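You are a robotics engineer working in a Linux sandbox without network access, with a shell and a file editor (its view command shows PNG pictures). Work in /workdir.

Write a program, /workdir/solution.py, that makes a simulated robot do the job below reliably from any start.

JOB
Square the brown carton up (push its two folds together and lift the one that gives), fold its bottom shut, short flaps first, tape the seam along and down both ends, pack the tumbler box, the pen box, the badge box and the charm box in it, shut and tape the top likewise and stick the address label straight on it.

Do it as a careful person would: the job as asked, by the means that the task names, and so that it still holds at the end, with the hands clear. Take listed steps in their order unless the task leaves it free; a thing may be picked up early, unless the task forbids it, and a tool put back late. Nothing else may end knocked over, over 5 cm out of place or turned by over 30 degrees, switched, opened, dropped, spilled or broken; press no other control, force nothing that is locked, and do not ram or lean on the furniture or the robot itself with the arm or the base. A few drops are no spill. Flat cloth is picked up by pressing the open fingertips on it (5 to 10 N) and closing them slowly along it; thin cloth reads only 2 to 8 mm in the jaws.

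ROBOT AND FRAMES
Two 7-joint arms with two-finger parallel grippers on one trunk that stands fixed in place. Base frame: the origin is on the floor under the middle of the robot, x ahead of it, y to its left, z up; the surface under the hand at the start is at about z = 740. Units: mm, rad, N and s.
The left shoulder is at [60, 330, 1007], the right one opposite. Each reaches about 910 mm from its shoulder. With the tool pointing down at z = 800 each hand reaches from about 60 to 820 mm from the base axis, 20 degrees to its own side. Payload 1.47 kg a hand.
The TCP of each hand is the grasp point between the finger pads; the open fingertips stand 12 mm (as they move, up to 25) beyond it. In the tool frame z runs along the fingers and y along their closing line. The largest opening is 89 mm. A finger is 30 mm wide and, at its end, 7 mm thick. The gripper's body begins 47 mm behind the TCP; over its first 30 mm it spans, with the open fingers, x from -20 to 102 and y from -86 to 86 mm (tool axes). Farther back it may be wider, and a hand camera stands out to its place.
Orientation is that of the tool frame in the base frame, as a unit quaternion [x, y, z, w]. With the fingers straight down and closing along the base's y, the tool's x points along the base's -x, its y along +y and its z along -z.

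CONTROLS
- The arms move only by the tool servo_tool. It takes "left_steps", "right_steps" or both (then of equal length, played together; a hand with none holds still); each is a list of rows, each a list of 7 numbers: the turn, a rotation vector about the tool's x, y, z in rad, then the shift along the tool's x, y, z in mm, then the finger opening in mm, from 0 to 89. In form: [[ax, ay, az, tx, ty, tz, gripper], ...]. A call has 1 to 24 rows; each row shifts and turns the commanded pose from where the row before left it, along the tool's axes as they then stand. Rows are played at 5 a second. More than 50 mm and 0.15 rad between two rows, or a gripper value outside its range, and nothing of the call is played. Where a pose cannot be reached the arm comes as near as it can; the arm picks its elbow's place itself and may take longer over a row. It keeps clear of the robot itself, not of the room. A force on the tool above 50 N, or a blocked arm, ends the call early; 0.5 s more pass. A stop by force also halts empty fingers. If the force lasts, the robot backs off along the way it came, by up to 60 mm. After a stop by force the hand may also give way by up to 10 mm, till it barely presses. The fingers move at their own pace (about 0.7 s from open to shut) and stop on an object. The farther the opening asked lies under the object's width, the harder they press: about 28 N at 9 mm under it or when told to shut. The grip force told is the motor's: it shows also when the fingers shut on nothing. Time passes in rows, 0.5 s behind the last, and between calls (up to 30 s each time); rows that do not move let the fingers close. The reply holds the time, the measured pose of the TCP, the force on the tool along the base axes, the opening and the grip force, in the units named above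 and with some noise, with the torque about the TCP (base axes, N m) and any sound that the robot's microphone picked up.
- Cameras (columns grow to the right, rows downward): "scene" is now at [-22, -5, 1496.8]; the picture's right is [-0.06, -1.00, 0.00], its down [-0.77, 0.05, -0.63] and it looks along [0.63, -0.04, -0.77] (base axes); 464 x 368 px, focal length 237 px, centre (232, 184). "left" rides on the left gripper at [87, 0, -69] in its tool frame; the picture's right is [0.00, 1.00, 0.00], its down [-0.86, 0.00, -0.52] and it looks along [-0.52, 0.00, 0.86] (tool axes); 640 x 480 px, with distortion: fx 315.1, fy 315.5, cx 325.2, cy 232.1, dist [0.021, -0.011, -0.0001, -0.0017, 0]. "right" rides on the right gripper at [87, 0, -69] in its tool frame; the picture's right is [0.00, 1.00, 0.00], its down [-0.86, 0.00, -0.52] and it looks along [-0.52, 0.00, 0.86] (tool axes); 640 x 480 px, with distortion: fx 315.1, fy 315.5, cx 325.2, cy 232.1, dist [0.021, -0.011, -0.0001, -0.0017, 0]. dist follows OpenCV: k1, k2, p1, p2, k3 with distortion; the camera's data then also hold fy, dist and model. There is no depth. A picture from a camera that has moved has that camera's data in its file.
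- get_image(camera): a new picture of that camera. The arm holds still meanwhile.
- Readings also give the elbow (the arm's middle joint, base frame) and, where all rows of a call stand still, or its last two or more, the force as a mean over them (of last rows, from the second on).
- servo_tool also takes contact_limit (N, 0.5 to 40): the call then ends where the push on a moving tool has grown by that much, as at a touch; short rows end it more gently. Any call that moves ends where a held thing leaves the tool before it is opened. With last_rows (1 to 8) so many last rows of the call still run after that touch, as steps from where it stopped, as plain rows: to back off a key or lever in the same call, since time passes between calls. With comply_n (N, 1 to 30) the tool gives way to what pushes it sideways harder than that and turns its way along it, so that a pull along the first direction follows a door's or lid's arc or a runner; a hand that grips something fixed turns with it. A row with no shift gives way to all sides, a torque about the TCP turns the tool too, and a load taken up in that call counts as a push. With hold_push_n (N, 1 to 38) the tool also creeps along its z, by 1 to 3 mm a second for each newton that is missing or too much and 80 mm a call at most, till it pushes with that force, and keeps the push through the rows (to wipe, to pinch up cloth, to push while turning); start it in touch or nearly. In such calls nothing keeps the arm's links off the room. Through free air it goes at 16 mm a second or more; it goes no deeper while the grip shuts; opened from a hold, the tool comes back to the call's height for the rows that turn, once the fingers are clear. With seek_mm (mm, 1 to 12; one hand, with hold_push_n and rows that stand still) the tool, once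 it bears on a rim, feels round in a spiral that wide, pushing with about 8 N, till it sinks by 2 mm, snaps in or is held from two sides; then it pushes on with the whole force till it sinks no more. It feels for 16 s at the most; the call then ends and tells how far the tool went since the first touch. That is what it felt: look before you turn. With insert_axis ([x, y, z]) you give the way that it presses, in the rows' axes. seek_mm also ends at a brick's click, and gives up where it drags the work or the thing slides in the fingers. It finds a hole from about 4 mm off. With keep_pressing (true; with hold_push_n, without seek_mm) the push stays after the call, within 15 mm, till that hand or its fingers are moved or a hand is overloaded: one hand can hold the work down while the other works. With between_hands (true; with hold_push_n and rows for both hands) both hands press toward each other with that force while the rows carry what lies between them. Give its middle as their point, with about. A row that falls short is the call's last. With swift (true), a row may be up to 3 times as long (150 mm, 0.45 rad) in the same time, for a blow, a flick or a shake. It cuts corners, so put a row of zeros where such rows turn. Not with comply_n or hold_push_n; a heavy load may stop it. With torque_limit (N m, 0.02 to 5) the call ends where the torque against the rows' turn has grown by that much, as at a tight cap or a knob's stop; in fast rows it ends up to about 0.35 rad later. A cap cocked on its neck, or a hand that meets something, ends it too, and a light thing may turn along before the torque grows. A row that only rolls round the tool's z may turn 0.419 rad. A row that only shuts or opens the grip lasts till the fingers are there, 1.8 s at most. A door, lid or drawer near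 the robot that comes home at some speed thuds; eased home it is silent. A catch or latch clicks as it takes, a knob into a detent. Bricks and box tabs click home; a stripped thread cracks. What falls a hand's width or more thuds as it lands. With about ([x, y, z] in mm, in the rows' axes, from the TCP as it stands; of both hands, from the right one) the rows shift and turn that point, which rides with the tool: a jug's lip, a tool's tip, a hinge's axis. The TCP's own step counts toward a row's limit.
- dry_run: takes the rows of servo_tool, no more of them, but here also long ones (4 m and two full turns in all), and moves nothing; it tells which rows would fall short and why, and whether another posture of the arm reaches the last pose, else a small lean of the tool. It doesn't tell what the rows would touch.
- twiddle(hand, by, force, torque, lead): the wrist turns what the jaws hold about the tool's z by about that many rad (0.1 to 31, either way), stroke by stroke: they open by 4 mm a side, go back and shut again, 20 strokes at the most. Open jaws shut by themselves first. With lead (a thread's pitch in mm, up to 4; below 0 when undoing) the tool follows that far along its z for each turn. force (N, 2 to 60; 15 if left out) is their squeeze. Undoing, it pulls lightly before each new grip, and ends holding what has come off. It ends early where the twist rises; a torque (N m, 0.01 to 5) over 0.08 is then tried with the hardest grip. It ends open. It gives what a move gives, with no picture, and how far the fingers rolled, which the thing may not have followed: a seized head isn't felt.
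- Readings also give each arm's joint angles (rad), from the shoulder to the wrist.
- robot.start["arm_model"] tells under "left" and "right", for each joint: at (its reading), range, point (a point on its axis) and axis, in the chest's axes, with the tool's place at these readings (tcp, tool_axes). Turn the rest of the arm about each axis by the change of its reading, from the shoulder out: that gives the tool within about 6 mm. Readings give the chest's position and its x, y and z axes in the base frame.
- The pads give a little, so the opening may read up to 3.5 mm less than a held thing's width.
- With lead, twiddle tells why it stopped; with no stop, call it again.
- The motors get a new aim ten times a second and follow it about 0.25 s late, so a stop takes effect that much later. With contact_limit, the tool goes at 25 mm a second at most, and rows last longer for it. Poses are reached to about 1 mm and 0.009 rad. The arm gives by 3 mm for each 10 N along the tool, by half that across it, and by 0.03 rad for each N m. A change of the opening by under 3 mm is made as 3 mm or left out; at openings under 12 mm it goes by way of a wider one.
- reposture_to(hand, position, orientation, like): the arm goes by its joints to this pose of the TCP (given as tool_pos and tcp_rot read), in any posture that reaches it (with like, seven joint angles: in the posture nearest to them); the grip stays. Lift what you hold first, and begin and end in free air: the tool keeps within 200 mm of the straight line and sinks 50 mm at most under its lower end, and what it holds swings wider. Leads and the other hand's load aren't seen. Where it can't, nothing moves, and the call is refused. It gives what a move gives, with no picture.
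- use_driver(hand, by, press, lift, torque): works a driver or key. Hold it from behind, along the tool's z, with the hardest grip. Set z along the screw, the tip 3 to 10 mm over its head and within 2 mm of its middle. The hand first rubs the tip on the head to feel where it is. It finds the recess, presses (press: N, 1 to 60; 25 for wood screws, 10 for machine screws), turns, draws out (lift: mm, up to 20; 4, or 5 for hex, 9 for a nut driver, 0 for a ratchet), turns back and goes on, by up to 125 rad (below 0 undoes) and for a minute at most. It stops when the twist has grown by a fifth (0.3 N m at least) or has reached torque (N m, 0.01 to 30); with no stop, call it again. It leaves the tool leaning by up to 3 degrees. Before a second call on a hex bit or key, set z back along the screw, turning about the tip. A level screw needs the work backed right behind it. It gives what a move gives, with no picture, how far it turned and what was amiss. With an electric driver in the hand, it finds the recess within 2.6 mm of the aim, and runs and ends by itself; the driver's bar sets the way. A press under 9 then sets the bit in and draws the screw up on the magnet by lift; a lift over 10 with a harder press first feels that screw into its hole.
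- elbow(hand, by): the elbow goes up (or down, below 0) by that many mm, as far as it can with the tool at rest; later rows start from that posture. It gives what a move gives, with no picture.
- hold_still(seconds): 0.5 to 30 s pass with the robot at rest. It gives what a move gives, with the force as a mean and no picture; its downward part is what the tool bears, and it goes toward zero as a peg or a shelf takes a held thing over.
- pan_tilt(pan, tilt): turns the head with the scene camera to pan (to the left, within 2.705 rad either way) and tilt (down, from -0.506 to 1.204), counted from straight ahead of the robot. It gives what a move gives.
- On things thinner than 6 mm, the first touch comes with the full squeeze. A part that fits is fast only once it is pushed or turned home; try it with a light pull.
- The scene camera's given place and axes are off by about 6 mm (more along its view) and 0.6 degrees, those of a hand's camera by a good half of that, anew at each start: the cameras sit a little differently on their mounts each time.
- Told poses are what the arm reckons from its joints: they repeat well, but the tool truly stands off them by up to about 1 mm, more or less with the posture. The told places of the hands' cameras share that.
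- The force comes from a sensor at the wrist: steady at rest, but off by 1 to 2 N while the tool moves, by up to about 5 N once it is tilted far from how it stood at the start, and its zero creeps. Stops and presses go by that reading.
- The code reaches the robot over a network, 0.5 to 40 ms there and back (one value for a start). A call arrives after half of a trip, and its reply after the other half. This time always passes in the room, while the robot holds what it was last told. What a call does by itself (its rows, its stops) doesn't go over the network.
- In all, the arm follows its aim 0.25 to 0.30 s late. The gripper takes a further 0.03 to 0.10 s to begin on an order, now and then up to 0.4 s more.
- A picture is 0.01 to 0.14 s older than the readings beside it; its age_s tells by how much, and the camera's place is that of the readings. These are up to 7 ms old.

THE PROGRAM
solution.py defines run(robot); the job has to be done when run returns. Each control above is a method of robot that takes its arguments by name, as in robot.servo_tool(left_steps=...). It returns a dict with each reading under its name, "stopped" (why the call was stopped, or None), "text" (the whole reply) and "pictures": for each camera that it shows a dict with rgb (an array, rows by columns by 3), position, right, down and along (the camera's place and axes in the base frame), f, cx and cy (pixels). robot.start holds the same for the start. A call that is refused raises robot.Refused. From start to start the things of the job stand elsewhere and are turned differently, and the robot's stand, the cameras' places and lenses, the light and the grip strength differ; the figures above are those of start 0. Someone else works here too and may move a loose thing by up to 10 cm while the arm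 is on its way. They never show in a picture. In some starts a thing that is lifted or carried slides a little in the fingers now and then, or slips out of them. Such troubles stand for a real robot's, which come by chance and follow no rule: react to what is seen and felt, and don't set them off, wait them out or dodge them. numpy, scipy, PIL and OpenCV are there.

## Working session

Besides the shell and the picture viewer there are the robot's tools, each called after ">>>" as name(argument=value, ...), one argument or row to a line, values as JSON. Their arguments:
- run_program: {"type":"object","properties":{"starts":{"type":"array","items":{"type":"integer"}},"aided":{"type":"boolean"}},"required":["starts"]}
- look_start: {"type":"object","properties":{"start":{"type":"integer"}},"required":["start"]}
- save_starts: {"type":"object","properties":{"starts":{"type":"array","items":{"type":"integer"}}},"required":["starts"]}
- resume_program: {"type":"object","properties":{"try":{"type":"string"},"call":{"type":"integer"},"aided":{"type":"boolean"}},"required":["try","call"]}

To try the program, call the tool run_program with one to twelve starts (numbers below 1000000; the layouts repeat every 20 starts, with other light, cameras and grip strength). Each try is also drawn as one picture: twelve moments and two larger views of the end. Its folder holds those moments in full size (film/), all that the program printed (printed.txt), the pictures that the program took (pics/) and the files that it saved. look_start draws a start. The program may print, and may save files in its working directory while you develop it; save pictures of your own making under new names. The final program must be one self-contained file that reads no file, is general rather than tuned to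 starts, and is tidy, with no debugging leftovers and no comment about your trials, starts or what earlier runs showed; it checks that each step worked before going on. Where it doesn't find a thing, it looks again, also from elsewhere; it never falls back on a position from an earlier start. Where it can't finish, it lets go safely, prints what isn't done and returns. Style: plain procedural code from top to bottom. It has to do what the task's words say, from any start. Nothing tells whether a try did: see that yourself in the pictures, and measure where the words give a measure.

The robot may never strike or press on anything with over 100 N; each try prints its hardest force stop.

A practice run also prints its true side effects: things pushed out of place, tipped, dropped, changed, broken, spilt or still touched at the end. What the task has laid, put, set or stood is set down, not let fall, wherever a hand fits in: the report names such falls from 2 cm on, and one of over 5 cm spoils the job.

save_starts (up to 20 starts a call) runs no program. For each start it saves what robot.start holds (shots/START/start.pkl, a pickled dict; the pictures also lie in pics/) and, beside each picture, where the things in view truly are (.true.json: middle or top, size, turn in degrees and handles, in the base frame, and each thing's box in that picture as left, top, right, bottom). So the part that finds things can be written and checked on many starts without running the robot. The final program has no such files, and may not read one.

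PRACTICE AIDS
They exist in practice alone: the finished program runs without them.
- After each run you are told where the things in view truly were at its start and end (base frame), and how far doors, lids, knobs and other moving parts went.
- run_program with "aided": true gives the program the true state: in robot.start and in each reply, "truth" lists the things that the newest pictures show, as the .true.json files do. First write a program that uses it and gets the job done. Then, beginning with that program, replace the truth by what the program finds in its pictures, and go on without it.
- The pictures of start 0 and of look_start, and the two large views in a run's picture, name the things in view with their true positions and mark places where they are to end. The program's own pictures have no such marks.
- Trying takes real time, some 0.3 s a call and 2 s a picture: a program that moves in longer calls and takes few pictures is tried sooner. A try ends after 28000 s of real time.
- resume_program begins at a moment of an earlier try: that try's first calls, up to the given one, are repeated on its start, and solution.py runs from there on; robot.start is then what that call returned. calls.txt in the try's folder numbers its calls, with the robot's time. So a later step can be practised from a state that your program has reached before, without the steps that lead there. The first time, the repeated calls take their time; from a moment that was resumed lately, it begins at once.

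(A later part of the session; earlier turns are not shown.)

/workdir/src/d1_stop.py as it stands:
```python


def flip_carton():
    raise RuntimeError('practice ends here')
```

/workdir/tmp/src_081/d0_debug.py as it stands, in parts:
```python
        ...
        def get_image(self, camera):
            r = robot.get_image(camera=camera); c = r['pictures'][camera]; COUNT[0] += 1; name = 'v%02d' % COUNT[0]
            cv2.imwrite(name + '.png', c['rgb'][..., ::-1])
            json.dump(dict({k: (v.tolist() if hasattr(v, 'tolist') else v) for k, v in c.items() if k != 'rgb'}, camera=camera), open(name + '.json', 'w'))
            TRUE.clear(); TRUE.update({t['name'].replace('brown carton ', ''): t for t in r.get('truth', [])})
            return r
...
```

```bash
cd /workdir; rm src/d1_stop.py; cp tmp/solution_081.py solution.py; cmp solution.py runs/081_start1025/solution.py && echo restored; for s in 1031 1032; do grep -m1 -- "-> touch_right_end" -A13 runs/082_start$s/log.txt | cut -c1-175 | sed 's/| l.*\]//' ; done; for s in 1031 1032; do awk -v a=$([ $s = 1031 ] && echo 150 || echo 160) '$1>=a && $1<=a+28' runs/081_start$s/calls.txt | awk '{printf "%s:%s:%s ", $1,$2,substr($4,1,5)}'; echo; done
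```

```text
restored
runs/082_start1031/log.txt:335    -> touch_right_end 0.2
runs/082_start1032/log.txt:363    -> touch_right_end 0.0
150:339.8:servo 151:340.7:servo 152:341.6:servo 153:342.6:servo 154:342.6:get_i 155:343.6:servo 156:344.6:servo 157:347.5:servo 158:352.0:repos 159:353.4:servo 160:353.5:dry_r 161:355.4:servo 162:357.9:servo 163:360.2:servo 164:361.8:servo 165:362.9:servo 166:363.9:servo 167:365.4:servo 168:367.0:servo 169:367.8:servo 170:368.7:servo 171:373.1:servo 172:373.1:get_i 173:376.6:servo 174:381.4:repos 175:382.6:servo 176:385.0:servo 177:385.0:get_i 178:388.8:servo 
160:371.4:servo 161:371.4:get_i 162:372.6:servo 163:373.5:servo 164:376.5:servo 165:381.0:repos 166:382.4:servo 167:382.5:dry_r 168:385.0:servo 169:387.5:servo 170:388.9:servo 171:390.8:servo 172:391.7:servo 173:394.1:servo 174:395.6:servo 175:396.9:servo 176:402.5:servo 177:402.5:get_i 178:410.0:servo 179:412.6:servo 180:412.7:get_i 181:415.7:servo 182:417.2:servo 183:421.9:repos 184:423.7:servo 185:423.8:dry_r 186:424.6:elbow 187:429.1:servo 188:430.1:servo grep: -A13: No such file or directory
grep: -A13: No such file or directory
```

```bash
cd /workdir; for s in 1031 1032; do grep -m1 -A13 -e "-> touch_right_end" runs/082_start$s/log.txt | sed 's/| l.*\]//' | cut -c1-120; done; awk '$1>=128 && $1<=155' runs/081_start1031/calls.txt | awk '{printf "%s:%s:%s ", $1,$2,substr($4,1,5)}'; echo; awk '$1>=136 && $1<=162' runs/081_start1032/calls.txt | awk '{printf "%s:%s:%s ", $1,$2,substr($4,1,5)}'
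cat > solution.py <<'E'
import numpy as np
def run(robot):
    print(robot.start['text'][:900])
    for camera in ('scene', 'left', 'right'):
        r = robot.get_image(camera=camera)
        for t in r.get('truth', []):
            if 'gun' in t['name'] or t['name'] in ('brown carton',): print(camera, {k: v for k, v in t.items() if k != 'box'})
E
```

```text
335    -> touch_right_end 0.2
335 == allow_for_slide 0.2337575433617749
335    -> allow_for_slide 0.2
335 == roll -4.766242456638225
336 roll<run_tape r [ 636 -532  974] F[ 6.  -9.9 -0.8] w22.1 g27   
337 roll<run_tape r [ 636 -531  984] F[ 5.4 -8.6 -2.5] w22.1 g28  : rip 
337 roll<run_tape r [ 636 -531  984] F[ 5.7 -9.4 -2.3] w22.1 g28   
338 roll<run_tape r [ 636 -530  994] F[ 6.  -9.8 -3.2] w22.3 g28   
340 roll<run_tape r [ 635 -531 1006] F[ 5.9 -9.9 -3. ] w22.3 g28  : rip 
340    -> roll -2.3
342 round_corner<run_tape r [ 629 -517 1039] F[ 5.  -8.6 -2.7] w22.3 g27   
343 round_corner<run_tape r [ 628 -513 1045] F[ 2.  -3.1 -0.2] w22.1 g28  : rip 
344 round_corner<run_tape r [ 628 -512 1049] F[ 1.  -1.7 -1.8] w22.1 g28   
348 run_tape<tape_seam r [ 587 -440 1114] F[ 0.4 -1.2 -1.8] w22.1 g28   
363    -> touch_right_end 0.0
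363 == allow_for_slide 0.017122218727815497
363    -> allow_for_slide 0.0
363 == roll -4.982877781272185
364 roll<run_tape r [ 638 -504  974] F[ 4.8 -9.6 -3.1] w22.0 g28   
365 roll<run_tape r [ 638 -503  984] F[ 3.9 -7.  -5.5] w22.4 g28  : rip 
366 roll<run_tape r [ 638 -503  984] F[ 4.8 -8.5 -4.8] w22.4 g28   
367 roll<run_tape r [ 638 -502  994] F[ 4.1 -8.  -5.3] w22.4 g28   
368 roll<run_tape r [ 637 -502 1006] F[ 4.7 -9.3 -5. ] w22.4 g28  : rip 
368    -> roll -2.9
370 round_corner<run_tape r [ 631 -488 1040] F[ 4.6 -7.2 -4.9] w22.4 g27   
371 round_corner<run_tape r [ 631 -484 1046] F[ 1.7 -2.9 -2.1] w22.0 g28  : rip 
372 round_corner<run_tape r [ 630 -482 1050] F[ 0.4 -0.1 -4.2] w22.0 g28   
376 run_tape<tape_seam r [ 592 -410 1114] F[ 0.3 -0.3 -4.3] w22.0 g28   
128:300.0:repos 129:301.4:servo 130:301.4:dry_r 131:301.4:get_i 132:302.9:servo 133:306.7:servo 134:307.8:servo 135:309.8:servo 136:312.1:servo 137:316.6:repos 138:319.7:servo 139:320.7:elbow 140:321.7:hold_ 141:324.3:servo 142:328.5:servo 143:331.3:servo 144:332.6:servo 145:333.6:servo 146:334.5:servo 147:335.3:servo 148:336.2:servo 149:337.4:servo 150:339.8:servo 151:340.7:servo 152:341.6:servo 153:342.6:servo 154:342.6:get_i 155:343.6:servo 
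136:324.2:get_i 137:329.8:repos 138:331.5:servo 139:331.6:dry_r 140:331.6:get_i 141:333.1:servo 142:336.1:servo 143:337.2:servo 144:339.1:servo 145:342.1:servo 146:346.7:repos 147:350.0:servo 148:351.1:elbow 149:352.1:hold_ 150:354.6:servo 151:358.9:servo 152:361.7:servo 153:363.1:servo 154:364.0:servo 155:364.9:servo 156:365.9:servo 157:367.0:servo 158:369.4:servo 159:370.3:servo 160:371.4:servo 161:371.4:get_i 162:372.6:servo 
```

>>> resume_program(
  try="081_start1031",
  call=151,
  aided=true,
)

```text
start 1031: the program ran to its end; ended at 341 s after 3 calls; force stops 0; side effects: oc carton back bottom is still touched; oc carton front bottom is still touched; oc gun is still touched; picture: runs/083_start1031/film.png
truly, at the start (base frame, mm): brown carton middle [390.0, -160.0, 742.0], turned -90.0 degrees; tumbler box middle [427.0, 280.0, 768.0], turned -162.0 degrees; brown carton inside top [345.0, -160.0, 828.0], turned -90.0 degrees; pen box middle [464.0, 106.0, 752.0], turned -88.0 degrees; badge box middle [567.0, 193.0, 755.0], turned -131.0 degrees; charm box middle [281.0, 111.0, 752.0], turned 7.0 degrees; address label middle [600.0, 75.0, 830.0], turned -90.0 degrees; brown carton left wall middle [390.0, -125.0, 749.0], turned to 2.0 degrees (shut 90.0, open 0.0); brown carton left top flap middle [480.0, -125.0, 749.0], turned to 0.0 degrees (shut 90.0, open 0.0); brown carton front top flap middle [484.0, -160.0, 742.0], turned to 0.0 degrees (shut 90.0, open 0.0); brown carton back wall middle [390.0, -330.0, 752.0], turned to 178.0 degrees (shut 90.0, open 0.0); brown carton left bottom flap middle [300.0, -125.0, 749.0], turned to 0.0 degrees (shut 90.0, open 0.0); brown carton front bottom flap middle [296.0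, -160.0, 742.0], turned to 0.0 degrees (shut 90.0, open 0.0); brown carton back top flap middle [484.0, -330.0, 752.0], turned to 0.0 degrees (shut 90.0, open 0.0); label block middle [600.0, 75.0, 785.0], turned -90.0 degrees; brown carton back bottom flap middle [296.0, -330.0, 752.0], turned to 0.0 degrees (shut 90.0, open 0.0)
truly, at the end (base frame, mm): brown carton middle [400.0, -277.0, 876.0], turned -59.0 degrees; tumbler box middle [427.0, 280.0, 768.0], turned -162.0 degrees; brown carton inside top [475.0, -233.0, 921.0], turned -59.0 degrees; charm box middle [281.0, 111.0, 752.0], turned 7.0 degrees; address label middle [600.0, 75.0, 830.0], turned -90.0 degrees; brown carton left bottom flap middle [435.0, -166.0, 923.0], turned to 90.0 degrees (shut 90.0, open 0.0); blue tape gun middle [617.0, -460.0, 999.0], turned 114.0 degrees; brown carton left wall middle [413.0, -128.0, 876.0], turned to 89.7 degrees (shut 90.0, open 0.0); brown carton front bottom flap middle [438.0, -255.0, 927.0], turned to 90.3 degrees (shut 90.0, open 0.0); brown carton back bottom flap middle [513.0, -211.0, 927.0], turned to 90.3 degrees (shut 90.0, open 0.0); brown carton back wall middle [550.0, -189.0, 876.0], turned to 90.3 degrees (shut 90.0, open 0.0); brown carton right bottom flap middle [516.0, -301.0, 923.0], turned to 90.0 degrees (shut 90.0, open 0.0); brown carton left top flap middle [413.0, -128.0, 786.0], turned to -0.0 degrees (shut 90.0, open 0.0); brown carton front top flap middle [401.0, -277.0, 783.0], turned to 0.3 degrees (shut 90.0, open 0.0); brown carton right top flap middle [538.0, -338.0, 787.0], turned to -0.0 degrees (shut 90.0, open 0.0); label block middle [600.0, 75.0, 785.0], turned -90.0 degrees
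truly, parts that move: brown carton left wall turns from 90 (shut) to 0 (open) degrees: 2 at the start, 2 to 132.2 on the way, 89.7 at the end; brown carton left top flap turns from 90 (shut) to 0 (open) degrees: 0 at the start, 0 to 0 on the way, -0 at the end; brown carton front top flap turns from 90 (shut) to 0 (open) degrees: 0 at the start, -0.5 to 1.2 on the way, 0.3 at the end; brown carton back wall turns from 90 (shut) to 0 (open) degrees: 178 at the start, 47.8 to 178 on the way, 90.3 at the end; brown carton left bottom flap turns from 90 (shut) to 0 (open) degrees: 0 at the start, 0 to 105.3 on the way, 90 at the end; brown carton front bottom flap turns from 90 (shut) to 0 (open) degrees: 0 at the start, 0 to 90.3 on the way, 90.3 at the end; brown carton back top flap turns from 90 (shut) to 0 (open) degrees: 0 at the start, 0 to 2.6 on the way, 2.1 at the end; brown carton back bottom flap turns from 90 (shut) to 0 (open) degrees: 0 at the start, 0 to 90.3 on the way, 90.3 at the end
clock: 340.7
left_tool_pos: [431.3, -163.3, 947.2]
left_tcp_rot: [0.763, -0.44, 0.414, 0.231]
left_contact_force: [-1.3, 3.6, 25.8]
left_torque: [-0.08, 0.02, -0.13]
left_width: 80.4
left_finger_force: 11.0
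left_joint angles: [0.113, 0.396, 0.906, 2.323, 0.291, -0.449, -0.565]
left_elbow: [197.0, 272.9, 1265.0]
right_tool_pos: [620.0, -484.9, 1046.7]
right_tcp_rot: [0.859, 0.077, 0.267, -0.43]
right_contact_force: [5.0, -8.2, 0.9]
right_torque: [-0.69, -0.1, 0.18]
right_width: 22.3
right_finger_force: 27.8
right_joint angles: [1.616, -1.543, -1.279, 1.613, -0.642, 1.257, -0.093]
right_elbow: [123.1, -620.1, 1030.9]
right joints allow a turn about the tool's z of: [3.84, -3.142]
chest position: [-0.2, 0.0, 1007.0]
chest axes: [[1.0, 0.0, 0.0003], [0.0, 1.0, 0.0], [-0.0003, 0.0, 1.0]]
head pan, tilt: [-0.182, 0.949]
scene {'name': 'brown carton', 'centre': [400.0, -277.0, 876.0], 'size': [240.0, 101.0, 4.0], 'yaw': -59.0, 'tilt': 90, 'foot_top_z': [826.0, 927.0]}
scene {'name': 'blue tape gun', 'centre': [617.0, -461.0, 998.0], 'size': [307.0, 125.0, 58.0], 'yaw': 114.0, 'tilt': 93, 'foot_top_z': [842.0, 1154.0], 'handles': [[637.0, -508.0, 1078.0]]}
left {'name': 'brown carton', 'centre': [400.0, -277.0, 876.0], 'size': [240.0, 101.0, 4.0], 'yaw': -59.0, 'tilt': 90, 'foot_top_z': [826.0, 927.0]}
left {'name': 'blue tape gun', 'centre': [617.0, -461.0, 998.0], 'size': [307.0, 125.0, 58.0], 'yaw': 114.0, 'tilt': 93, 'foot_top_z': [843.0, 1154.0], 'handles': [[637.0, -509.0, 1078.0]]}
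right {'name': 'brown carton', 'centre': [400.0, -277.0, 876.0], 'size': [240.0, 101.0, 4.0], 'yaw': -59.0, 'tilt': 90, 'foot_top_z': [826.0, 927.0]}
right {'name': 'blue tape gun', 'centre': [617.0, -460.0, 999.0], 'size': [307.0, 125.0, 58.0], 'yaw': 114.0, 'tilt': 93, 'foot_top_z': [843.0, 1154.0], 'handles': [[637.0, -508.0, 1078.0]]}
```

```bash
cd /workdir; cat > solution.py <<'E'
import numpy as np
from scipy.spatial.transform import Rotation
def run(robot):
    s = robot.start
    R = Rotation.from_quat(s['right_tcp_rot']).as_matrix(); p = np.array(s['right_tool_pos'])
    print('clock', s['clock'], 'w', s['right_width'], 'F', s['right_contact_force'], 'T', s['right_torque'])
    r = robot.get_image(camera='right')
    for t in r.get('truth', []):
        if 'gun' in t['name']:
            c, h = R.T @ (np.array(t['centre']) - p), R.T @ (np.array(t['handles'][0]) - p)
            print('GUN in hand: centre', c.round(1), 'handle', h.round(1), 'angle in xz %.1f' % np.degrees(np.arctan2(-(c - h)[0], (c - h)[2])), t['yaw'], t['tilt'])
E
awk '$1>=120 && $1<=155' runs/082_start1031/calls.txt | awk '{printf "%s:%s:%s ", $1,$2,substr($4,1,5)}'
```

```text
120:277.6:servo 121:278.3:servo 122:281.6:repos 123:283.2:servo 124:283.3:dry_r 125:284.1:elbow 126:288.7:servo 127:289.6:servo 128:290.4:servo 129:291.1:servo 130:292.4:servo 131:295.6:servo 132:295.6:get_i 133:300.7:repos 134:302.1:servo 135:302.2:dry_r 136:302.2:get_i 137:303.7:servo 138:306.6:servo 139:307.8:servo 140:309.7:servo 141:312.9:servo 142:317.5:repos 143:320.7:servo 144:321.8:elbow 145:322.8:hold_ 146:325.3:servo 147:330.4:servo 148:333.3:servo 149:334.6:servo 150:335.6:servo 151:336.6:servo 152:337.4:servo 153:338.3:servo 154:339.5:servo 155:341.8:servo 
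```

>>> resume_program(
  try="081_start1031",
  call=136,
  aided=true,
)

```text
start 1031: the program ran to its end; ended at 312 s after 1 calls; force stops 0; side effects: oc carton back bottom is still touched; oc carton front bottom is still touched; oc gun is still touched; picture: runs/084_start1031/film.png
truly, at the start (base frame, mm): brown carton middle [390.0, -160.0, 742.0], turned -90.0 degrees; tumbler box middle [427.0, 280.0, 768.0], turned -162.0 degrees; brown carton inside top [345.0, -160.0, 828.0], turned -90.0 degrees; pen box middle [464.0, 106.0, 752.0], turned -88.0 degrees; badge box middle [567.0, 193.0, 755.0], turned -131.0 degrees; charm box middle [281.0, 111.0, 752.0], turned 7.0 degrees; address label middle [600.0, 75.0, 830.0], turned -90.0 degrees; brown carton left wall middle [390.0, -125.0, 749.0], turned to 2.0 degrees (shut 90.0, open 0.0); brown carton left top flap middle [480.0, -125.0, 749.0], turned to 0.0 degrees (shut 90.0, open 0.0); brown carton front top flap middle [484.0, -160.0, 742.0], turned to 0.0 degrees (shut 90.0, open 0.0); brown carton back wall middle [390.0, -330.0, 752.0], turned to 178.0 degrees (shut 90.0, open 0.0); brown carton left bottom flap middle [300.0, -125.0, 749.0], turned to 0.0 degrees (shut 90.0, open 0.0); brown carton front bottom flap middle [296.0, -160.0, 742.0], turned to 0.0 degrees (shut 90.0, open 0.0); brown carton back top flap middle [484.0, -330.0, 752.0], turned to 0.0 degrees (shut 90.0, open 0.0); label block middle [600.0, 75.0, 785.0], turned -90.0 degrees; brown carton back bottom flap middle [296.0, -330.0, 752.0], turned to 0.0 degrees (shut 90.0, open 0.0)
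truly, at the end (base frame, mm): brown carton middle [400.0, -278.0, 876.0], turned -59.0 degrees; tumbler box middle [427.0, 280.0, 768.0], turned -162.0 degrees; brown carton inside top [474.0, -233.0, 921.0], turned -59.0 degrees; pen box middle [464.0, 106.0, 752.0], turned -88.0 degrees; badge box middle [567.0, 193.0, 755.0], turned -131.0 degrees; charm box middle [281.0, 111.0, 752.0], turned 7.0 degrees; address label middle [600.0, 75.0, 830.0], turned -90.0 degrees; brown carton left bottom flap middle [434.0, -166.0, 923.0], turned to 90.0 degrees (shut 90.0, open 0.0); blue tape gun middle [500.0, -548.0, 1017.0], turned 1.0 degrees; brown carton left wall middle [412.0, -129.0, 876.0], turned to 89.7 degrees (shut 90.0, open 0.0); brown carton front bottom flap middle [437.0, -255.0, 927.0], turned to 90.3 degrees (shut 90.0, open 0.0); brown carton back bottom flap middle [512.0, -211.0, 927.0], turned to 90.3 degrees (shut 90.0, open 0.0); brown carton back wall middle [549.0, -189.0, 876.0], turned to 90.3 degrees (shut 90.0, open 0.0); brown carton right bottom flap middle [515.0, -301.0, 923.0], turned to 90.0 degrees (shut 90.0, open 0.0); brown carton left top flap middle [412.0, -129.0, 787.0], turned to -0.0 degrees (shut 90.0, open 0.0); brown carton front top flap middle [400.0, -277.0, 783.0], turned to 0.7 degrees (shut 90.0, open 0.0)
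truly, parts that move: brown carton left wall turns from 90 (shut) to 0 (open) degrees: 2 at the start, 2 to 132.2 on the way, 89.7 at the end; brown carton left top flap turns from 90 (shut) to 0 (open) degrees: 0 at the start, 0 to 0 on the way, -0 at the end; brown carton front top flap turns from 90 (shut) to 0 (open) degrees: 0 at the start, -0.5 to 1.2 on the way, 0.7 at the end; brown carton back wall turns from 90 (shut) to 0 (open) degrees: 178 at the start, 47.8 to 178 on the way, 90.3 at the end; brown carton left bottom flap turns from 90 (shut) to 0 (open) degrees: 0 at the start, 0 to 105.3 on the way, 90 at the end; brown carton front bottom flap turns from 90 (shut) to 0 (open) degrees: 0 at the start, 0 to 90.3 on the way, 90.3 at the end; brown carton back top flap turns from 90 (shut) to 0 (open) degrees: 0 at the start, 0 to 2.6 on the way, 1.8 at the end; brown carton back bottom flap turns from 90 (shut) to 0 (open) degrees: 0 at the start, 0 to 90.3 on the way, 90.3 at the end
clock 312.1 w 22.1 F [-0.3, -1.0, -2.5] T [0.03, 0.41, 0.11]
GUN in hand: centre [-31.3  17.6  34.1] handle [ 36.9  -0.6 -29.4] angle in xz 47.0 1.0 0
```

>>> resume_program(
  try="081_start1031",
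  call=141,
  aided=true,
)

```text
start 1031: the program ran to its end; ended at 323 s after 1 calls; force stops 0; side effects: oc carton back bottom is still touched; oc carton front bottom is still touched; picture: runs/085_start1031/film.png
truly, at the start (base frame, mm): brown carton middle [390.0, -160.0, 742.0], turned -90.0 degrees; tumbler box middle [427.0, 280.0, 768.0], turned -162.0 degrees; brown carton inside top [345.0, -160.0, 828.0], turned -90.0 degrees; pen box middle [464.0, 106.0, 752.0], turned -88.0 degrees; badge box middle [567.0, 193.0, 755.0], turned -131.0 degrees; charm box middle [281.0, 111.0, 752.0], turned 7.0 degrees; address label middle [600.0, 75.0, 830.0], turned -90.0 degrees; brown carton left wall middle [390.0, -125.0, 749.0], turned to 2.0 degrees (shut 90.0, open 0.0); brown carton left top flap middle [480.0, -125.0, 749.0], turned to 0.0 degrees (shut 90.0, open 0.0); brown carton front top flap middle [484.0, -160.0, 742.0], turned to 0.0 degrees (shut 90.0, open 0.0); brown carton back wall middle [390.0, -330.0, 752.0], turned to 178.0 degrees (shut 90.0, open 0.0); brown carton left bottom flap middle [300.0, -125.0, 749.0], turned to 0.0 degrees (shut 90.0, open 0.0); brown carton front bottom flap middle [296.0, -160.0, 742.0], turned to 0.0 degrees (shut 90.0, open 0.0); brown carton back top flap middle [484.0, -330.0, 752.0], turned to 0.0 degrees (shut 90.0, open 0.0); label block middle [600.0, 75.0, 785.0], turned -90.0 degrees; brown carton back bottom flap middle [296.0, -330.0, 752.0], turned to 0.0 degrees (shut 90.0, open 0.0)
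truly, at the end (base frame, mm): brown carton middle [400.0, -278.0, 876.0], turned -59.0 degrees; tumbler box middle [427.0, 280.0, 768.0], turned -162.0 degrees; brown carton inside top [475.0, -234.0, 921.0], turned -59.0 degrees; pen box middle [464.0, 106.0, 752.0], turned -88.0 degrees; charm box middle [281.0, 111.0, 752.0], turned 7.0 degrees; address label middle [600.0, 75.0, 830.0], turned -90.0 degrees; brown carton left bottom flap middle [435.0, -167.0, 924.0], turned to 89.5 degrees (shut 90.0, open 0.0); brown carton left wall middle [413.0, -130.0, 876.0], turned to 89.7 degrees (shut 90.0, open 0.0); brown carton front bottom flap middle [437.0, -256.0, 930.0], turned to 86.3 degrees (shut 90.0, open 0.0); brown carton back bottom flap middle [513.0, -212.0, 930.0], turned to 86.5 degrees (shut 90.0, open 0.0); brown carton back wall middle [550.0, -190.0, 876.0], turned to 90.3 degrees (shut 90.0, open 0.0); brown carton right bottom flap middle [515.0, -302.0, 924.0], turned to 89.5 degrees (shut 90.0, open 0.0); brown carton left top flap middle [413.0, -130.0, 787.0], turned to -0.0 degrees (shut 90.0, open 0.0); brown carton front top flap middle [401.0, -278.0, 783.0], turned to 0.7 degrees (shut 90.0, open 0.0); brown carton back top flap middle [549.0, -191.0, 783.0], turned to 1.7 degrees (shut 90.0, open 0.0); brown carton right wall middle [538.0, -339.0, 876.0], turned to 89.7 degrees (shut 90.0, open 0.0)
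truly, parts that move: brown carton left wall turns from 90 (shut) to 0 (open) degrees: 2 at the start, 2 to 89.7 on the way, 89.7 at the end; brown carton left top flap turns from 90 (shut) to 0 (open) degrees: 0 at the start, 0 to 0 on the way, -0 at the end; brown carton front top flap turns from 90 (shut) to 0 (open) degrees: 0 at the start, 0 to 0.7 on the way, 0.7 at the end; brown carton back wall turns from 90 (shut) to 0 (open) degrees: 178 at the start, 90.3 to 178 on the way, 90.3 at the end; brown carton left bottom flap turns from 90 (shut) to 0 (open) degrees: 0 at the start, 0 to 89.6 on the way, 89.5 at the end; brown carton front bottom flap turns from 90 (shut) to 0 (open) degrees: 0 at the start, 0 to 87.1 on the way, 86.3 at the end; brown carton back top flap turns from 90 (shut) to 0 (open) degrees: 0 at the start, 0 to 1.7 on the way, 1.7 at the end; brown carton back bottom flap turns from 90 (shut) to 0 (open) degrees: 0 at the start, 0 to 87.3 on the way, 86.5 at the end
clock 322.6 w 0.0 F [1.4, -1.6, 2.1] T [-0.15, 0.17, 0.26]
```

```bash
cd /workdir; cp tmp/solution_081.py solution.py; cmp solution.py runs/081_start1025/solution.py && echo restored
```

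```text
restored
```

>>> run_program(
  starts=[1037,1038,1039,1040,1041,1042,1043,1044],
  aided=false,
)

```text
start 1037: the program ran to its end; ended at 1098 s after 549 calls; force stops 0; side effects: none; picture: runs/086_start1037/film.png
truly, at the start (base frame, mm): brown carton middle [417.0, -217.0, 742.0], turned -69.0 degrees; tumbler box middle [385.0, 177.0, 768.0], turned 120.0 degrees; brown carton inside top [376.0, -233.0, 828.0], turned -69.0 degrees; pen box middle [550.0, 62.0, 752.0], turned -54.0 degrees; badge box middle [659.0, -174.0, 755.0], turned -19.0 degrees; charm box middle [745.0, 165.0, 752.0], turned -92.0 degrees; address label middle [700.0, 25.0, 830.0], turned -90.0 degrees; brown carton back wall middle [478.0, -375.0, 752.0], turned to 178.0 degrees (shut 90.0, open 0.0); brown carton back bottom flap middle [391.0, -409.0, 752.0], turned to 0.0 degrees (shut 90.0, open 0.0); brown carton back top flap middle [566.0, -341.0, 752.0], turned to 0.0 degrees (shut 90.0, open 0.0); brown carton left wall middle [405.0, -184.0, 749.0], turned to 2.0 degrees (shut 90.0, open 0.0); brown carton front bottom flap middle [330.0, -250.0, 742.0], turned to 0.0 degrees (shut 90.0, open 0.0); brown carton left bottom flap middle [321.0, -216.0, 749.0], turned to 0.0 degrees (shut 90.0, open 0.0); brown carton front top flap middle [505.0, -183.0, 742.0], turned to 0.0 degrees (shut 90.0, open 0.0); brown carton left top flap middle [489.0, -152.0, 749.0], turned to 0.0 degrees (shut 90.0, open 0.0)
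truly, at the end (base frame, mm): brown carton middle [590.0, -181.0, 792.0], turned -61.0 degrees; address label middle [545.0, -203.0, 845.0], turned -150.0 degrees; blue tape gun middle [530.0, -664.0, 769.0], turned -13.0 degrees; brown carton back wall middle [439.0, -267.0, 792.0], turned to 90.3 degrees (shut 90.0, open 0.0); brown carton back top flap middle [477.0, -246.0, 843.0], turned to 90.1 degrees (shut 90.0, open 0.0)
truly, parts that move: brown carton back wall turns from 90 (shut) to 0 (open) degrees: 178 at the start, 47 to 178 on the way, 90.3 at the end; brown carton back bottom flap turns from 90 (shut) to 0 (open) degrees: 0 at the start, 0 to 90.3 on the way, 90 at the end; brown carton back top flap turns from 90 (shut) to 0 (open) degrees: 0 at the start, 0 to 90.3 on the way, 90.1 at the end; brown carton left wall turns from 90 (shut) to 0 (open) degrees: 2 at the start, 2 to 133 on the way, 89.7 at the end; brown carton front bottom flap turns from 90 (shut) to 0 (open) degrees: 0 at the start, 0 to 90.3 on the way, 90 at the end; brown carton left bottom flap turns from 90 (shut) to 0 (open) degrees: 0 at the start, 0 to 106.9 on the way, 89.7 at the end; brown carton front top flap turns from 90 (shut) to 0 (open) degrees: 0 at the start, -0.1 to 90.3 on the way, 90.2 at the end; brown carton left top flap turns from 90 (shut) to 0 (open) degrees: 0 at the start, 0 to 104.5 on the way, 89.9 at the end
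The carton is packed, taped and labelled.

start 1038: the program ran to its end; ended at 1464 s after 740 calls; force stops 0; side effects: none; picture: runs/086_start1038/film.png
truly, at the start (base frame, mm): brown carton middle [601.0, -108.0, 742.0], turned -68.0 degrees; tumbler box middle [532.0, 254.0, 768.0], turned 177.0 degrees; brown carton inside top [560.0, -125.0, 828.0], turned -68.0 degrees; pen box middle [529.0, 57.0, 752.0], turned 1.0 degrees; badge box middle [779.0, 246.0, 755.0], turned -36.0 degrees; charm box middle [590.0, 148.0, 752.0], turned -179.0 degrees; address label middle [856.0, 118.0, 830.0], turned -93.0 degrees; brown carton left bottom flap middle [505.0, -109.0, 749.0], turned to 0.0 degrees (shut 90.0, open 0.0); brown carton front bottom flap middle [514.0, -143.0, 742.0], turned to 0.0 degrees (shut 90.0, open 0.0); brown carton back bottom flap middle [577.0, -301.0, 752.0], turned to 0.0 degrees (shut 90.0, open 0.0); brown carton left wall middle [588.0, -75.0, 749.0], turned to 2.0 degrees (shut 90.0, open 0.0); brown carton back wall middle [664.0, -266.0, 752.0], turned to 178.0 degrees (shut 90.0, open 0.0); brown carton left top flap middle [672.0, -42.0, 749.0], turned to 0.0 degrees (shut 90.0, open 0.0); brown carton front top flap middle [689.0, -73.0, 742.0], turned to 0.0 degrees (shut 90.0, open 0.0); brown carton back top flap middle [751.0, -231.0, 752.0], turned to 0.0 degrees (shut 90.0, open 0.0)
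truly, at the end (base frame, mm): brown carton middle [603.0, -146.0, 792.0], turned -60.0 degrees; address label middle [557.0, -163.0, 845.0], turned -149.0 degrees; brown carton back wall middle [453.0, -233.0, 792.0], turned to 89.8 degrees (shut 90.0, open 0.0); brown carton back top flap middle [490.0, -211.0, 843.0], turned to 90.1 degrees (shut 90.0, open 0.0)
truly, parts that move: brown carton left bottom flap turns from 90 (shut) to 0 (open) degrees: 0 at the start, 0 to 108.1 on the way, 89.7 at the end; brown carton front bottom flap turns from 90 (shut) to 0 (open) degrees: 0 at the start, 0 to 90.3 on the way, 90 at the end; brown carton back bottom flap turns from 90 (shut) to 0 (open) degrees: 0 at the start, 0 to 90.3 on the way, 90 at the end; brown carton left wall turns from 90 (shut) to 0 (open) degrees: 2 at the start, 2 to 130.8 on the way, 90.2 at the end; brown carton back wall turns from 90 (shut) to 0 (open) degrees: 178 at the start, 49.2 to 178 on the way, 89.8 at the end; brown carton left top flap turns from 90 (shut) to 0 (open) degrees: 0 at the start, 0 to 105 on the way, 90 at the end; brown carton front top flap turns from 90 (shut) to 0 (open) degrees: 0 at the start, -0.3 to 90.3 on the way, 90.2 at the end; brown carton back top flap turns from 90 (shut) to 0 (open) degrees: 0 at the start, 0 to 90.3 on the way, 90.1 at the end
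A stroke of tape was broken off: no tape comes off the roll.
A stroke of tape was broken off: no tape comes off the roll.
The carton is packed, taped and labelled.

start 1039: the program ran to its end; ended at 1147 s after 568 calls; force stops 0; side effects: none; picture: runs/086_start1039/film.png
truly, at the start (base frame, mm): brown carton middle [555.0, -161.0, 742.0], turned -84.0 degrees; tumbler box middle [757.0, 235.0, 768.0], turned 64.0 degrees; brown carton inside top [510.0, -165.0, 828.0], turned -84.0 degrees; pen box middle [598.0, 71.0, 752.0], turned 101.0 degrees; badge box middle [464.0, 167.0, 755.0], turned -157.0 degrees; charm box middle [549.0, 285.0, 752.0], turned -144.0 degrees; address label middle [706.0, 63.0, 830.0], turned -107.0 degrees; brown carton left bottom flap middle [461.0, -135.0, 749.0], turned to 0.0 degrees (shut 90.0, open 0.0); brown carton front bottom flap middle [461.0, -171.0, 742.0], turned to 0.0 degrees (shut 90.0, open 0.0); brown carton left wall middle [551.0, -126.0, 749.0], turned to 2.0 degrees (shut 90.0, open 0.0); brown carton back bottom flap middle [480.0, -340.0, 752.0], turned to 0.0 degrees (shut 90.0, open 0.0); brown carton left top flap middle [640.0, -116.0, 749.0], turned to 0.0 degrees (shut 90.0, open 0.0); brown carton front top flap middle [648.0, -151.0, 742.0], turned to 0.0 degrees (shut 90.0, open 0.0); brown carton back wall middle [573.0, -330.0, 752.0], turned to 178.0 degrees (shut 90.0, open 0.0); brown carton back top flap middle [666.0, -319.0, 752.0], turned to 0.0 degrees (shut 90.0, open 0.0); label block middle [706.0, 63.0, 785.0], turned -107.0 degrees
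truly, at the end (base frame, mm): brown carton middle [591.0, -182.0, 792.0], turned -61.0 degrees; address label middle [541.0, -201.0, 845.0], turned -150.0 degrees; brown carton back wall middle [439.0, -267.0, 792.0], turned to 90.3 degrees (shut 90.0, open 0.0); brown carton back top flap middle [477.0, -246.0, 843.0], turned to 90.1 degrees (shut 90.0, open 0.0)
truly, parts that move: brown carton left bottom flap turns from 90 (shut) to 0 (open) degrees: 0 at the start, 0 to 105.1 on the way, 89.7 at the end; brown carton front bottom flap turns from 90 (shut) to 0 (open) degrees: 0 at the start, 0 to 90.3 on the way, 90 at the end; brown carton left wall turns from 90 (shut) to 0 (open) degrees: 2 at the start, 2 to 131.4 on the way, 89.7 at the end; brown carton back bottom flap turns from 90 (shut) to 0 (open) degrees: 0 at the start, 0 to 90.3 on the way, 90 at the end; brown carton left top flap turns from 90 (shut) to 0 (open) degrees: 0 at the start, 0 to 106.2 on the way, 89.9 at the end; brown carton front top flap turns from 90 (shut) to 0 (open) degrees: 0 at the start, -0.1 to 90.3 on the way, 90.2 at the end; brown carton back wall turns from 90 (shut) to 0 (open) degrees: 178 at the start, 48.6 to 178 on the way, 90.3 at the end; brown carton back top flap turns from 90 (shut) to 0 (open) degrees: 0 at the start, 0 to 90.3 on the way, 90.1 at the end
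The carton is packed, taped and labelled.

start 1040: the program ran to its end; ended at 1174 s after 586 calls; force stops 0; side effects: none; picture: runs/086_start1040/film.png
truly, at the start (base frame, mm): brown carton middle [440.0, -160.0, 742.0], turned -90.0 degrees; tumbler box middle [538.0, 242.0, 768.0], turned -148.0 degrees; brown carton inside top [395.0, -160.0, 828.0], turned -90.0 degrees; pen box middle [388.0, 87.0, 752.0], turned -77.0 degrees; badge box middle [618.0, -77.0, 755.0], turned 21.0 degrees; charm box middle [511.0, 8.0, 752.0], turned 122.0 degrees; address label middle [650.0, 75.0, 830.0], turned -90.0 degrees; brown carton left wall middle [440.0, -125.0, 749.0], turned to 2.0 degrees (shut 90.0, open 0.0); brown carton front bottom flap middle [346.0, -160.0, 742.0], turned to 0.0 degrees (shut 90.0, open 0.0); brown carton left bottom flap middle [350.0, -125.0, 749.0], turned to 0.0 degrees (shut 90.0, open 0.0); brown carton back wall middle [440.0, -330.0, 752.0], turned to 178.0 degrees (shut 90.0, open 0.0); brown carton back bottom flap middle [346.0, -330.0, 752.0], turned to 0.0 degrees (shut 90.0, open 0.0); brown carton front top flap middle [534.0, -160.0, 742.0], turned to 0.0 degrees (shut 90.0, open 0.0); brown carton left top flap middle [530.0, -125.0, 749.0], turned to 0.0 degrees (shut 90.0, open 0.0); brown carton back top flap middle [534.0, -330.0, 752.0], turned to 0.0 degrees (shut 90.0, open 0.0); label block middle [650.0, 75.0, 785.0], turned -90.0 degrees
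truly, at the end (base frame, mm): brown carton middle [577.0, -190.0, 792.0], turned -61.0 degrees; address label middle [529.0, -210.0, 845.0], turned -152.0 degrees; blue tape gun middle [478.0, -593.0, 769.0], turned 10.0 degrees; brown carton back wall middle [425.0, -276.0, 792.0], turned to 90.3 degrees (shut 90.0, open 0.0); brown carton back top flap middle [463.0, -255.0, 843.0], turned to 90.1 degrees (shut 90.0, open 0.0)
truly, parts that move: brown carton left wall turns from 90 (shut) to 0 (open) degrees: 2 at the start, 2 to 131.1 on the way, 89.7 at the end; brown carton front bottom flap turns from 90 (shut) to 0 (open) degrees: 0 at the start, -0.1 to 90.3 on the way, 90 at the end; brown carton left bottom flap turns from 90 (shut) to 0 (open) degrees: 0 at the start, 0 to 107.9 on the way, 89.7 at the end; brown carton back wall turns from 90 (shut) to 0 (open) degrees: 178 at the start, 48.9 to 178 on the way, 90.3 at the end; brown carton back bottom flap turns from 90 (shut) to 0 (open) degrees: 0 at the start, 0 to 90.3 on the way, 90 at the end; brown carton front top flap turns from 90 (shut) to 0 (open) degrees: 0 at the start, -0.1 to 90.3 on the way, 90.2 at the end; brown carton left top flap turns from 90 (shut) to 0 (open) degrees: 0 at the start, 0 to 104 on the way, 89.9 at the end; brown carton back top flap turns from 90 (shut) to 0 (open) degrees: 0 at the start, 0 to 90.3 on the way, 90.1 at the end
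The carton is packed, taped and labelled.

start 1041: the program ran to its end; ended at 1193 s after 586 calls; force stops 0; side effects: none; picture: runs/086_start1041/film.png
truly, at the start (base frame, mm): brown carton middle [527.0, -199.0, 742.0], turned -64.0 degrees; tumbler box middle [748.0, 216.0, 768.0], turned 11.0 degrees; brown carton inside top [487.0, -218.0, 828.0], turned -64.0 degrees; pen box middle [584.0, 7.0, 752.0], turned -172.0 degrees; badge box middle [719.0, -64.0, 755.0], turned 0.0 degrees; charm box middle [506.0, 130.0, 752.0], turned 2.0 degrees; address label middle [731.0, 95.0, 830.0], turned -93.0 degrees; brown carton left bottom flap middle [431.0, -206.0, 749.0], turned to 0.0 degrees (shut 90.0, open 0.0); brown carton front bottom flap middle [442.0, -240.0, 742.0], turned to 0.0 degrees (shut 90.0, open 0.0); brown carton left wall middle [512.0, -167.0, 749.0], turned to 2.0 degrees (shut 90.0, open 0.0); brown carton left top flap middle [593.0, -129.0, 749.0], turned to 0.0 degrees (shut 90.0, open 0.0); brown carton back bottom flap middle [516.0, -393.0, 752.0], turned to 0.0 degrees (shut 90.0, open 0.0); brown carton front top flap middle [612.0, -159.0, 742.0], turned to 0.0 degrees (shut 90.0, open 0.0); brown carton back wall middle [600.0, -352.0, 752.0], turned to 178.0 degrees (shut 90.0, open 0.0); label block middle [731.0, 95.0, 785.0], turned -93.0 degrees; brown carton back top flap middle [685.0, -312.0, 752.0], turned to 0.0 degrees (shut 90.0, open 0.0)
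truly, at the end (base frame, mm): brown carton middle [576.0, -179.0, 792.0], turned -64.0 degrees; address label middle [531.0, -194.0, 845.0], turned -154.0 degrees; blue tape gun middle [616.0, -545.0, 769.0], turned 13.0 degrees; brown carton back wall middle [421.0, -258.0, 792.0], turned to 90.9 degrees (shut 90.0, open 0.0); brown carton back top flap middle [460.0, -239.0, 843.0], turned to 90.1 degrees (shut 90.0, open 0.0)
truly, parts that move: brown carton left bottom flap turns from 90 (shut) to 0 (open) degrees: 0 at the start, 0 to 107.4 on the way, 89.7 at the end; brown carton front bottom flap turns from 90 (shut) to 0 (open) degrees: 0 at the start, -0.1 to 90.3 on the way, 90 at the end; brown carton left wall turns from 90 (shut) to 0 (open) degrees: 2 at the start, 2 to 131.2 on the way, 89.1 at the end; brown carton left top flap turns from 90 (shut) to 0 (open) degrees: 0 at the start, 0 to 104.6 on the way, 89.9 at the end; brown carton back bottom flap turns from 90 (shut) to 0 (open) degrees: 0 at the start, 0 to 90.3 on the way, 90 at the end; brown carton front top flap turns from 90 (shut) to 0 (open) degrees: 0 at the start, 0 to 90.3 on the way, 90.2 at the end; brown carton back wall turns from 90 (shut) to 0 (open) degrees: 178 at the start, 48.8 to 178 on the way, 90.9 at the end; brown carton back top flap turns from 90 (shut) to 0 (open) degrees: 0 at the start, 0 to 90.3 on the way, 90.1 at the end
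The carton is packed, taped and labelled.

start 1042: the program ran to its end; ended at 1105 s after 556 calls; force stops 0; side effects: none; picture: runs/086_start1042/film.png
truly, at the start (base frame, mm): brown carton middle [377.0, -146.0, 742.0], turned -80.0 degrees; tumbler box middle [634.0, 247.0, 768.0], turned 172.0 degrees; brown carton inside top [334.0, -154.0, 828.0], turned -80.0 degrees; pen box middle [684.0, 108.0, 752.0], turned 92.0 degrees; badge box middle [381.0, 69.0, 755.0], turned -114.0 degrees; charm box middle [569.0, -4.0, 752.0], turned -94.0 degrees; address label middle [569.0, 124.0, 830.0], turned -101.0 degrees; brown carton back top flap middle [499.0, -297.0, 752.0], turned to 0.0 degrees (shut 90.0, open 0.0); brown carton back wall middle [407.0, -313.0, 752.0], turned to 178.0 degrees (shut 90.0, open 0.0); label block middle [569.0, 124.0, 785.0], turned -101.0 degrees; brown carton front top flap middle [470.0, -130.0, 742.0], turned to 0.0 degrees (shut 90.0, open 0.0); brown carton back bottom flap middle [314.0, -330.0, 752.0], turned to 0.0 degrees (shut 90.0, open 0.0); brown carton left top flap middle [460.0, -96.0, 749.0], turned to 0.0 degrees (shut 90.0, open 0.0); leaflet middle [747.0, -208.0, 873.0], turned -85.0 degrees; brown carton left wall middle [371.0, -112.0, 749.0], turned to 2.0 degrees (shut 90.0, open 0.0); blue tape gun middle [536.0, -523.0, 769.0], turned -5.0 degrees
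truly, at the end (base frame, mm): brown carton middle [568.0, -170.0, 792.0], turned -61.0 degrees; address label middle [527.0, -190.0, 845.0], turned -150.0 degrees; blue tape gun middle [544.0, -531.0, 769.0], turned -5.0 degrees; brown carton back wall middle [417.0, -256.0, 792.0], turned to 90.7 degrees (shut 90.0, open 0.0); brown carton back top flap middle [455.0, -235.0, 843.0], turned to 90.1 degrees (shut 90.0, open 0.0)
truly, parts that move: brown carton back top flap turns from 90 (shut) to 0 (open) degrees: 0 at the start, -0.1 to 90.3 on the way, 90.1 at the end; brown carton back wall turns from 90 (shut) to 0 (open) degrees: 178 at the start, 49.2 to 178 on the way, 90.7 at the end; brown carton front top flap turns from 90 (shut) to 0 (open) degrees: 0 at the start, -0.4 to 90.3 on the way, 90.2 at the end; brown carton back bottom flap turns from 90 (shut) to 0 (open) degrees: 0 at the start, 0 to 90.3 on the way, 90 at the end; brown carton left top flap turns from 90 (shut) to 0 (open) degrees: 0 at the start, 0 to 106.6 on the way, 89.9 at the end; brown carton left wall turns from 90 (shut) to 0 (open) degrees: 2 at the start, 2 to 130.8 on the way, 89.2 at the end; brown carton front bottom flap turns from 90 (shut) to 0 (open) degrees: 0 at the start, 0 to 90.3 on the way, 90 at the end; brown carton right top flap turns from 90 (shut) to 0 (open) degrees: -0 at the start, -0 to 106.5 on the way, 90 at the end
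The carton is packed, taped and labelled.

start 1043: the program ran to its end; ended at 1393 s after 699 calls; force stops 0; side effects: none; picture: runs/086_start1043/film.png
truly, at the start (base frame, mm): brown carton middle [521.0, -339.0, 742.0], turned -9.0 degrees; tumbler box middle [607.0, 192.0, 768.0], turned 175.0 degrees; brown carton inside top [514.0, -383.0, 828.0], turned -9.0 degrees; pen box middle [525.0, -37.0, 752.0], turned -20.0 degrees; badge box middle [538.0, 88.0, 755.0], turned 104.0 degrees; charm box middle [678.0, -153.0, 752.0], turned -145.0 degrees; address label middle [705.0, 17.0, 830.0], turned -108.0 degrees; label block middle [705.0, 17.0, 785.0], turned -108.0 degrees; brown carton left bottom flap middle [472.0, -423.0, 749.0], turned to 0.0 degrees (shut 90.0, open 0.0); brown carton left wall middle [486.0, -334.0, 749.0], turned to 2.0 degrees (shut 90.0, open 0.0); brown carton left top flap middle [500.0, -245.0, 749.0], turned to 0.0 degrees (shut 90.0, open 0.0); brown carton front top flap middle [536.0, -247.0, 742.0], turned to 0.0 degrees (shut 90.0, open 0.0); brown carton front bottom flap middle [506.0, -432.0, 742.0], turned to 0.0 degrees (shut 90.0, open 0.0); brown carton back top flap middle [703.0, -273.0, 752.0], turned to 0.0 degrees (shut 90.0, open 0.0)
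truly, at the end (base frame, mm): brown carton middle [583.0, -189.0, 792.0], turned -61.0 degrees; address label middle [541.0, -201.0, 845.0], turned -149.0 degrees; brown carton back wall middle [432.0, -276.0, 792.0], turned to 90.6 degrees (shut 90.0, open 0.0); brown carton back top flap middle [470.0, -255.0, 843.0], turned to 90.1 degrees (shut 90.0, open 0.0)
truly, parts that move: brown carton left bottom flap turns from 90 (shut) to 0 (open) degrees: 0 at the start, 0 to 105.6 on the way, 89.7 at the end; brown carton left wall turns from 90 (shut) to 0 (open) degrees: 2 at the start, 2 to 130.3 on the way, 89.4 at the end; brown carton left top flap turns from 90 (shut) to 0 (open) degrees: 0 at the start, 0 to 105.7 on the way, 89.9 at the end; brown carton front top flap turns from 90 (shut) to 0 (open) degrees: 0 at the start, -0.1 to 90.3 on the way, 90.2 at the end; brown carton front bottom flap turns from 90 (shut) to 0 (open) degrees: 0 at the start, 0 to 90.3 on the way, 90 at the end; brown carton back top flap turns from 90 (shut) to 0 (open) degrees: 0 at the start, 0 to 90.3 on the way, 90.1 at the end; brown carton back bottom flap turns from 90 (shut) to 0 (open) degrees: 0 at the start, 0 to 90.3 on the way, 90 at the end; brown carton back wall turns from 90 (shut) to 0 (open) degrees: 178 at the start, 49.7 to 178 on the way, 90.6 at the end
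A stroke of tape was broken off: no tape comes off the roll.
The carton is packed, taped and labelled.

start 1044: the program ran to its end; ended at 1297 s after 652 calls; force stops 0; side effects: none; picture: runs/086_start1044/film.png
truly, at the start (base frame, mm): brown carton middle [556.0, -238.0, 742.0], turned -100.0 degrees; tumbler box middle [509.0, 186.0, 768.0], turned 118.0 degrees; brown carton inside top [512.0, -230.0, 828.0], turned -100.0 degrees; pen box middle [490.0, -43.0, 752.0], turned -174.0 degrees; badge box middle [646.0, 131.0, 755.0], turned -60.0 degrees; charm box middle [632.0, 43.0, 752.0], turned -25.0 degrees; address label middle [750.0, 25.0, 830.0], turned -90.0 degrees; brown carton front bottom flap middle [463.0, -221.0, 742.0], turned to 0.0 degrees (shut 90.0, open 0.0); brown carton left bottom flap middle [474.0, -188.0, 749.0], turned to 0.0 degrees (shut 90.0, open 0.0); brown carton left wall middle [562.0, -204.0, 749.0], turned to 2.0 degrees (shut 90.0, open 0.0); brown carton back bottom flap middle [433.0, -389.0, 752.0], turned to 0.0 degrees (shut 90.0, open 0.0); brown carton back wall middle [525.0, -405.0, 752.0], turned to 178.0 degrees (shut 90.0, open 0.0); brown carton left top flap middle [651.0, -220.0, 749.0], turned to 0.0 degrees (shut 90.0, open 0.0); brown carton front top flap middle [648.0, -255.0, 742.0], turned to 0.0 degrees (shut 90.0, open 0.0); brown carton back top flap middle [618.0, -422.0, 752.0], turned to 0.0 degrees (shut 90.0, open 0.0)
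truly, at the end (base frame, mm): brown carton middle [578.0, -190.0, 792.0], turned -60.0 degrees; address label middle [535.0, -203.0, 845.0], turned -150.0 degrees; blue tape gun middle [588.0, -641.0, 769.0], turned 10.0 degrees; brown carton back wall middle [427.0, -276.0, 792.0], turned to 90.3 degrees (shut 90.0, open 0.0); brown carton back top flap middle [465.0, -255.0, 843.0], turned to 90.1 degrees (shut 90.0, open 0.0)
truly, parts that move: brown carton front bottom flap turns from 90 (shut) to 0 (open) degrees: 0 at the start, 0 to 90.3 on the way, 90 at the end; brown carton left bottom flap turns from 90 (shut) to 0 (open) degrees: 0 at the start, 0 to 103.9 on the way, 89.7 at the end; brown carton left wall turns from 90 (shut) to 0 (open) degrees: 2 at the start, 2 to 131.4 on the way, 89.7 at the end; brown carton back bottom flap turns from 90 (shut) to 0 (open) degrees: 0 at the start, 0 to 90.3 on the way, 90 at the end; brown carton back wall turns from 90 (shut) to 0 (open) degrees: 178 at the start, 48.6 to 178 on the way, 90.3 at the end; brown carton left top flap turns from 90 (shut) to 0 (open) degrees: 0 at the start, 0 to 105 on the way, 89.9 at the end; brown carton front top flap turns from 90 (shut) to 0 (open) degrees: 0 at the start, -0.4 to 90.3 on the way, 90.2 at the end; brown carton back top flap turns from 90 (shut) to 0 (open) degrees: 0 at the start, 0 to 90.3 on the way, 90.1 at the end
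A stroke of tape was broken off: a move was stopped: stopped in row 9 (right hand): the held thing left the tool; the commanded pose is now the measured one.
The carton is packed, taped and labelled.
```

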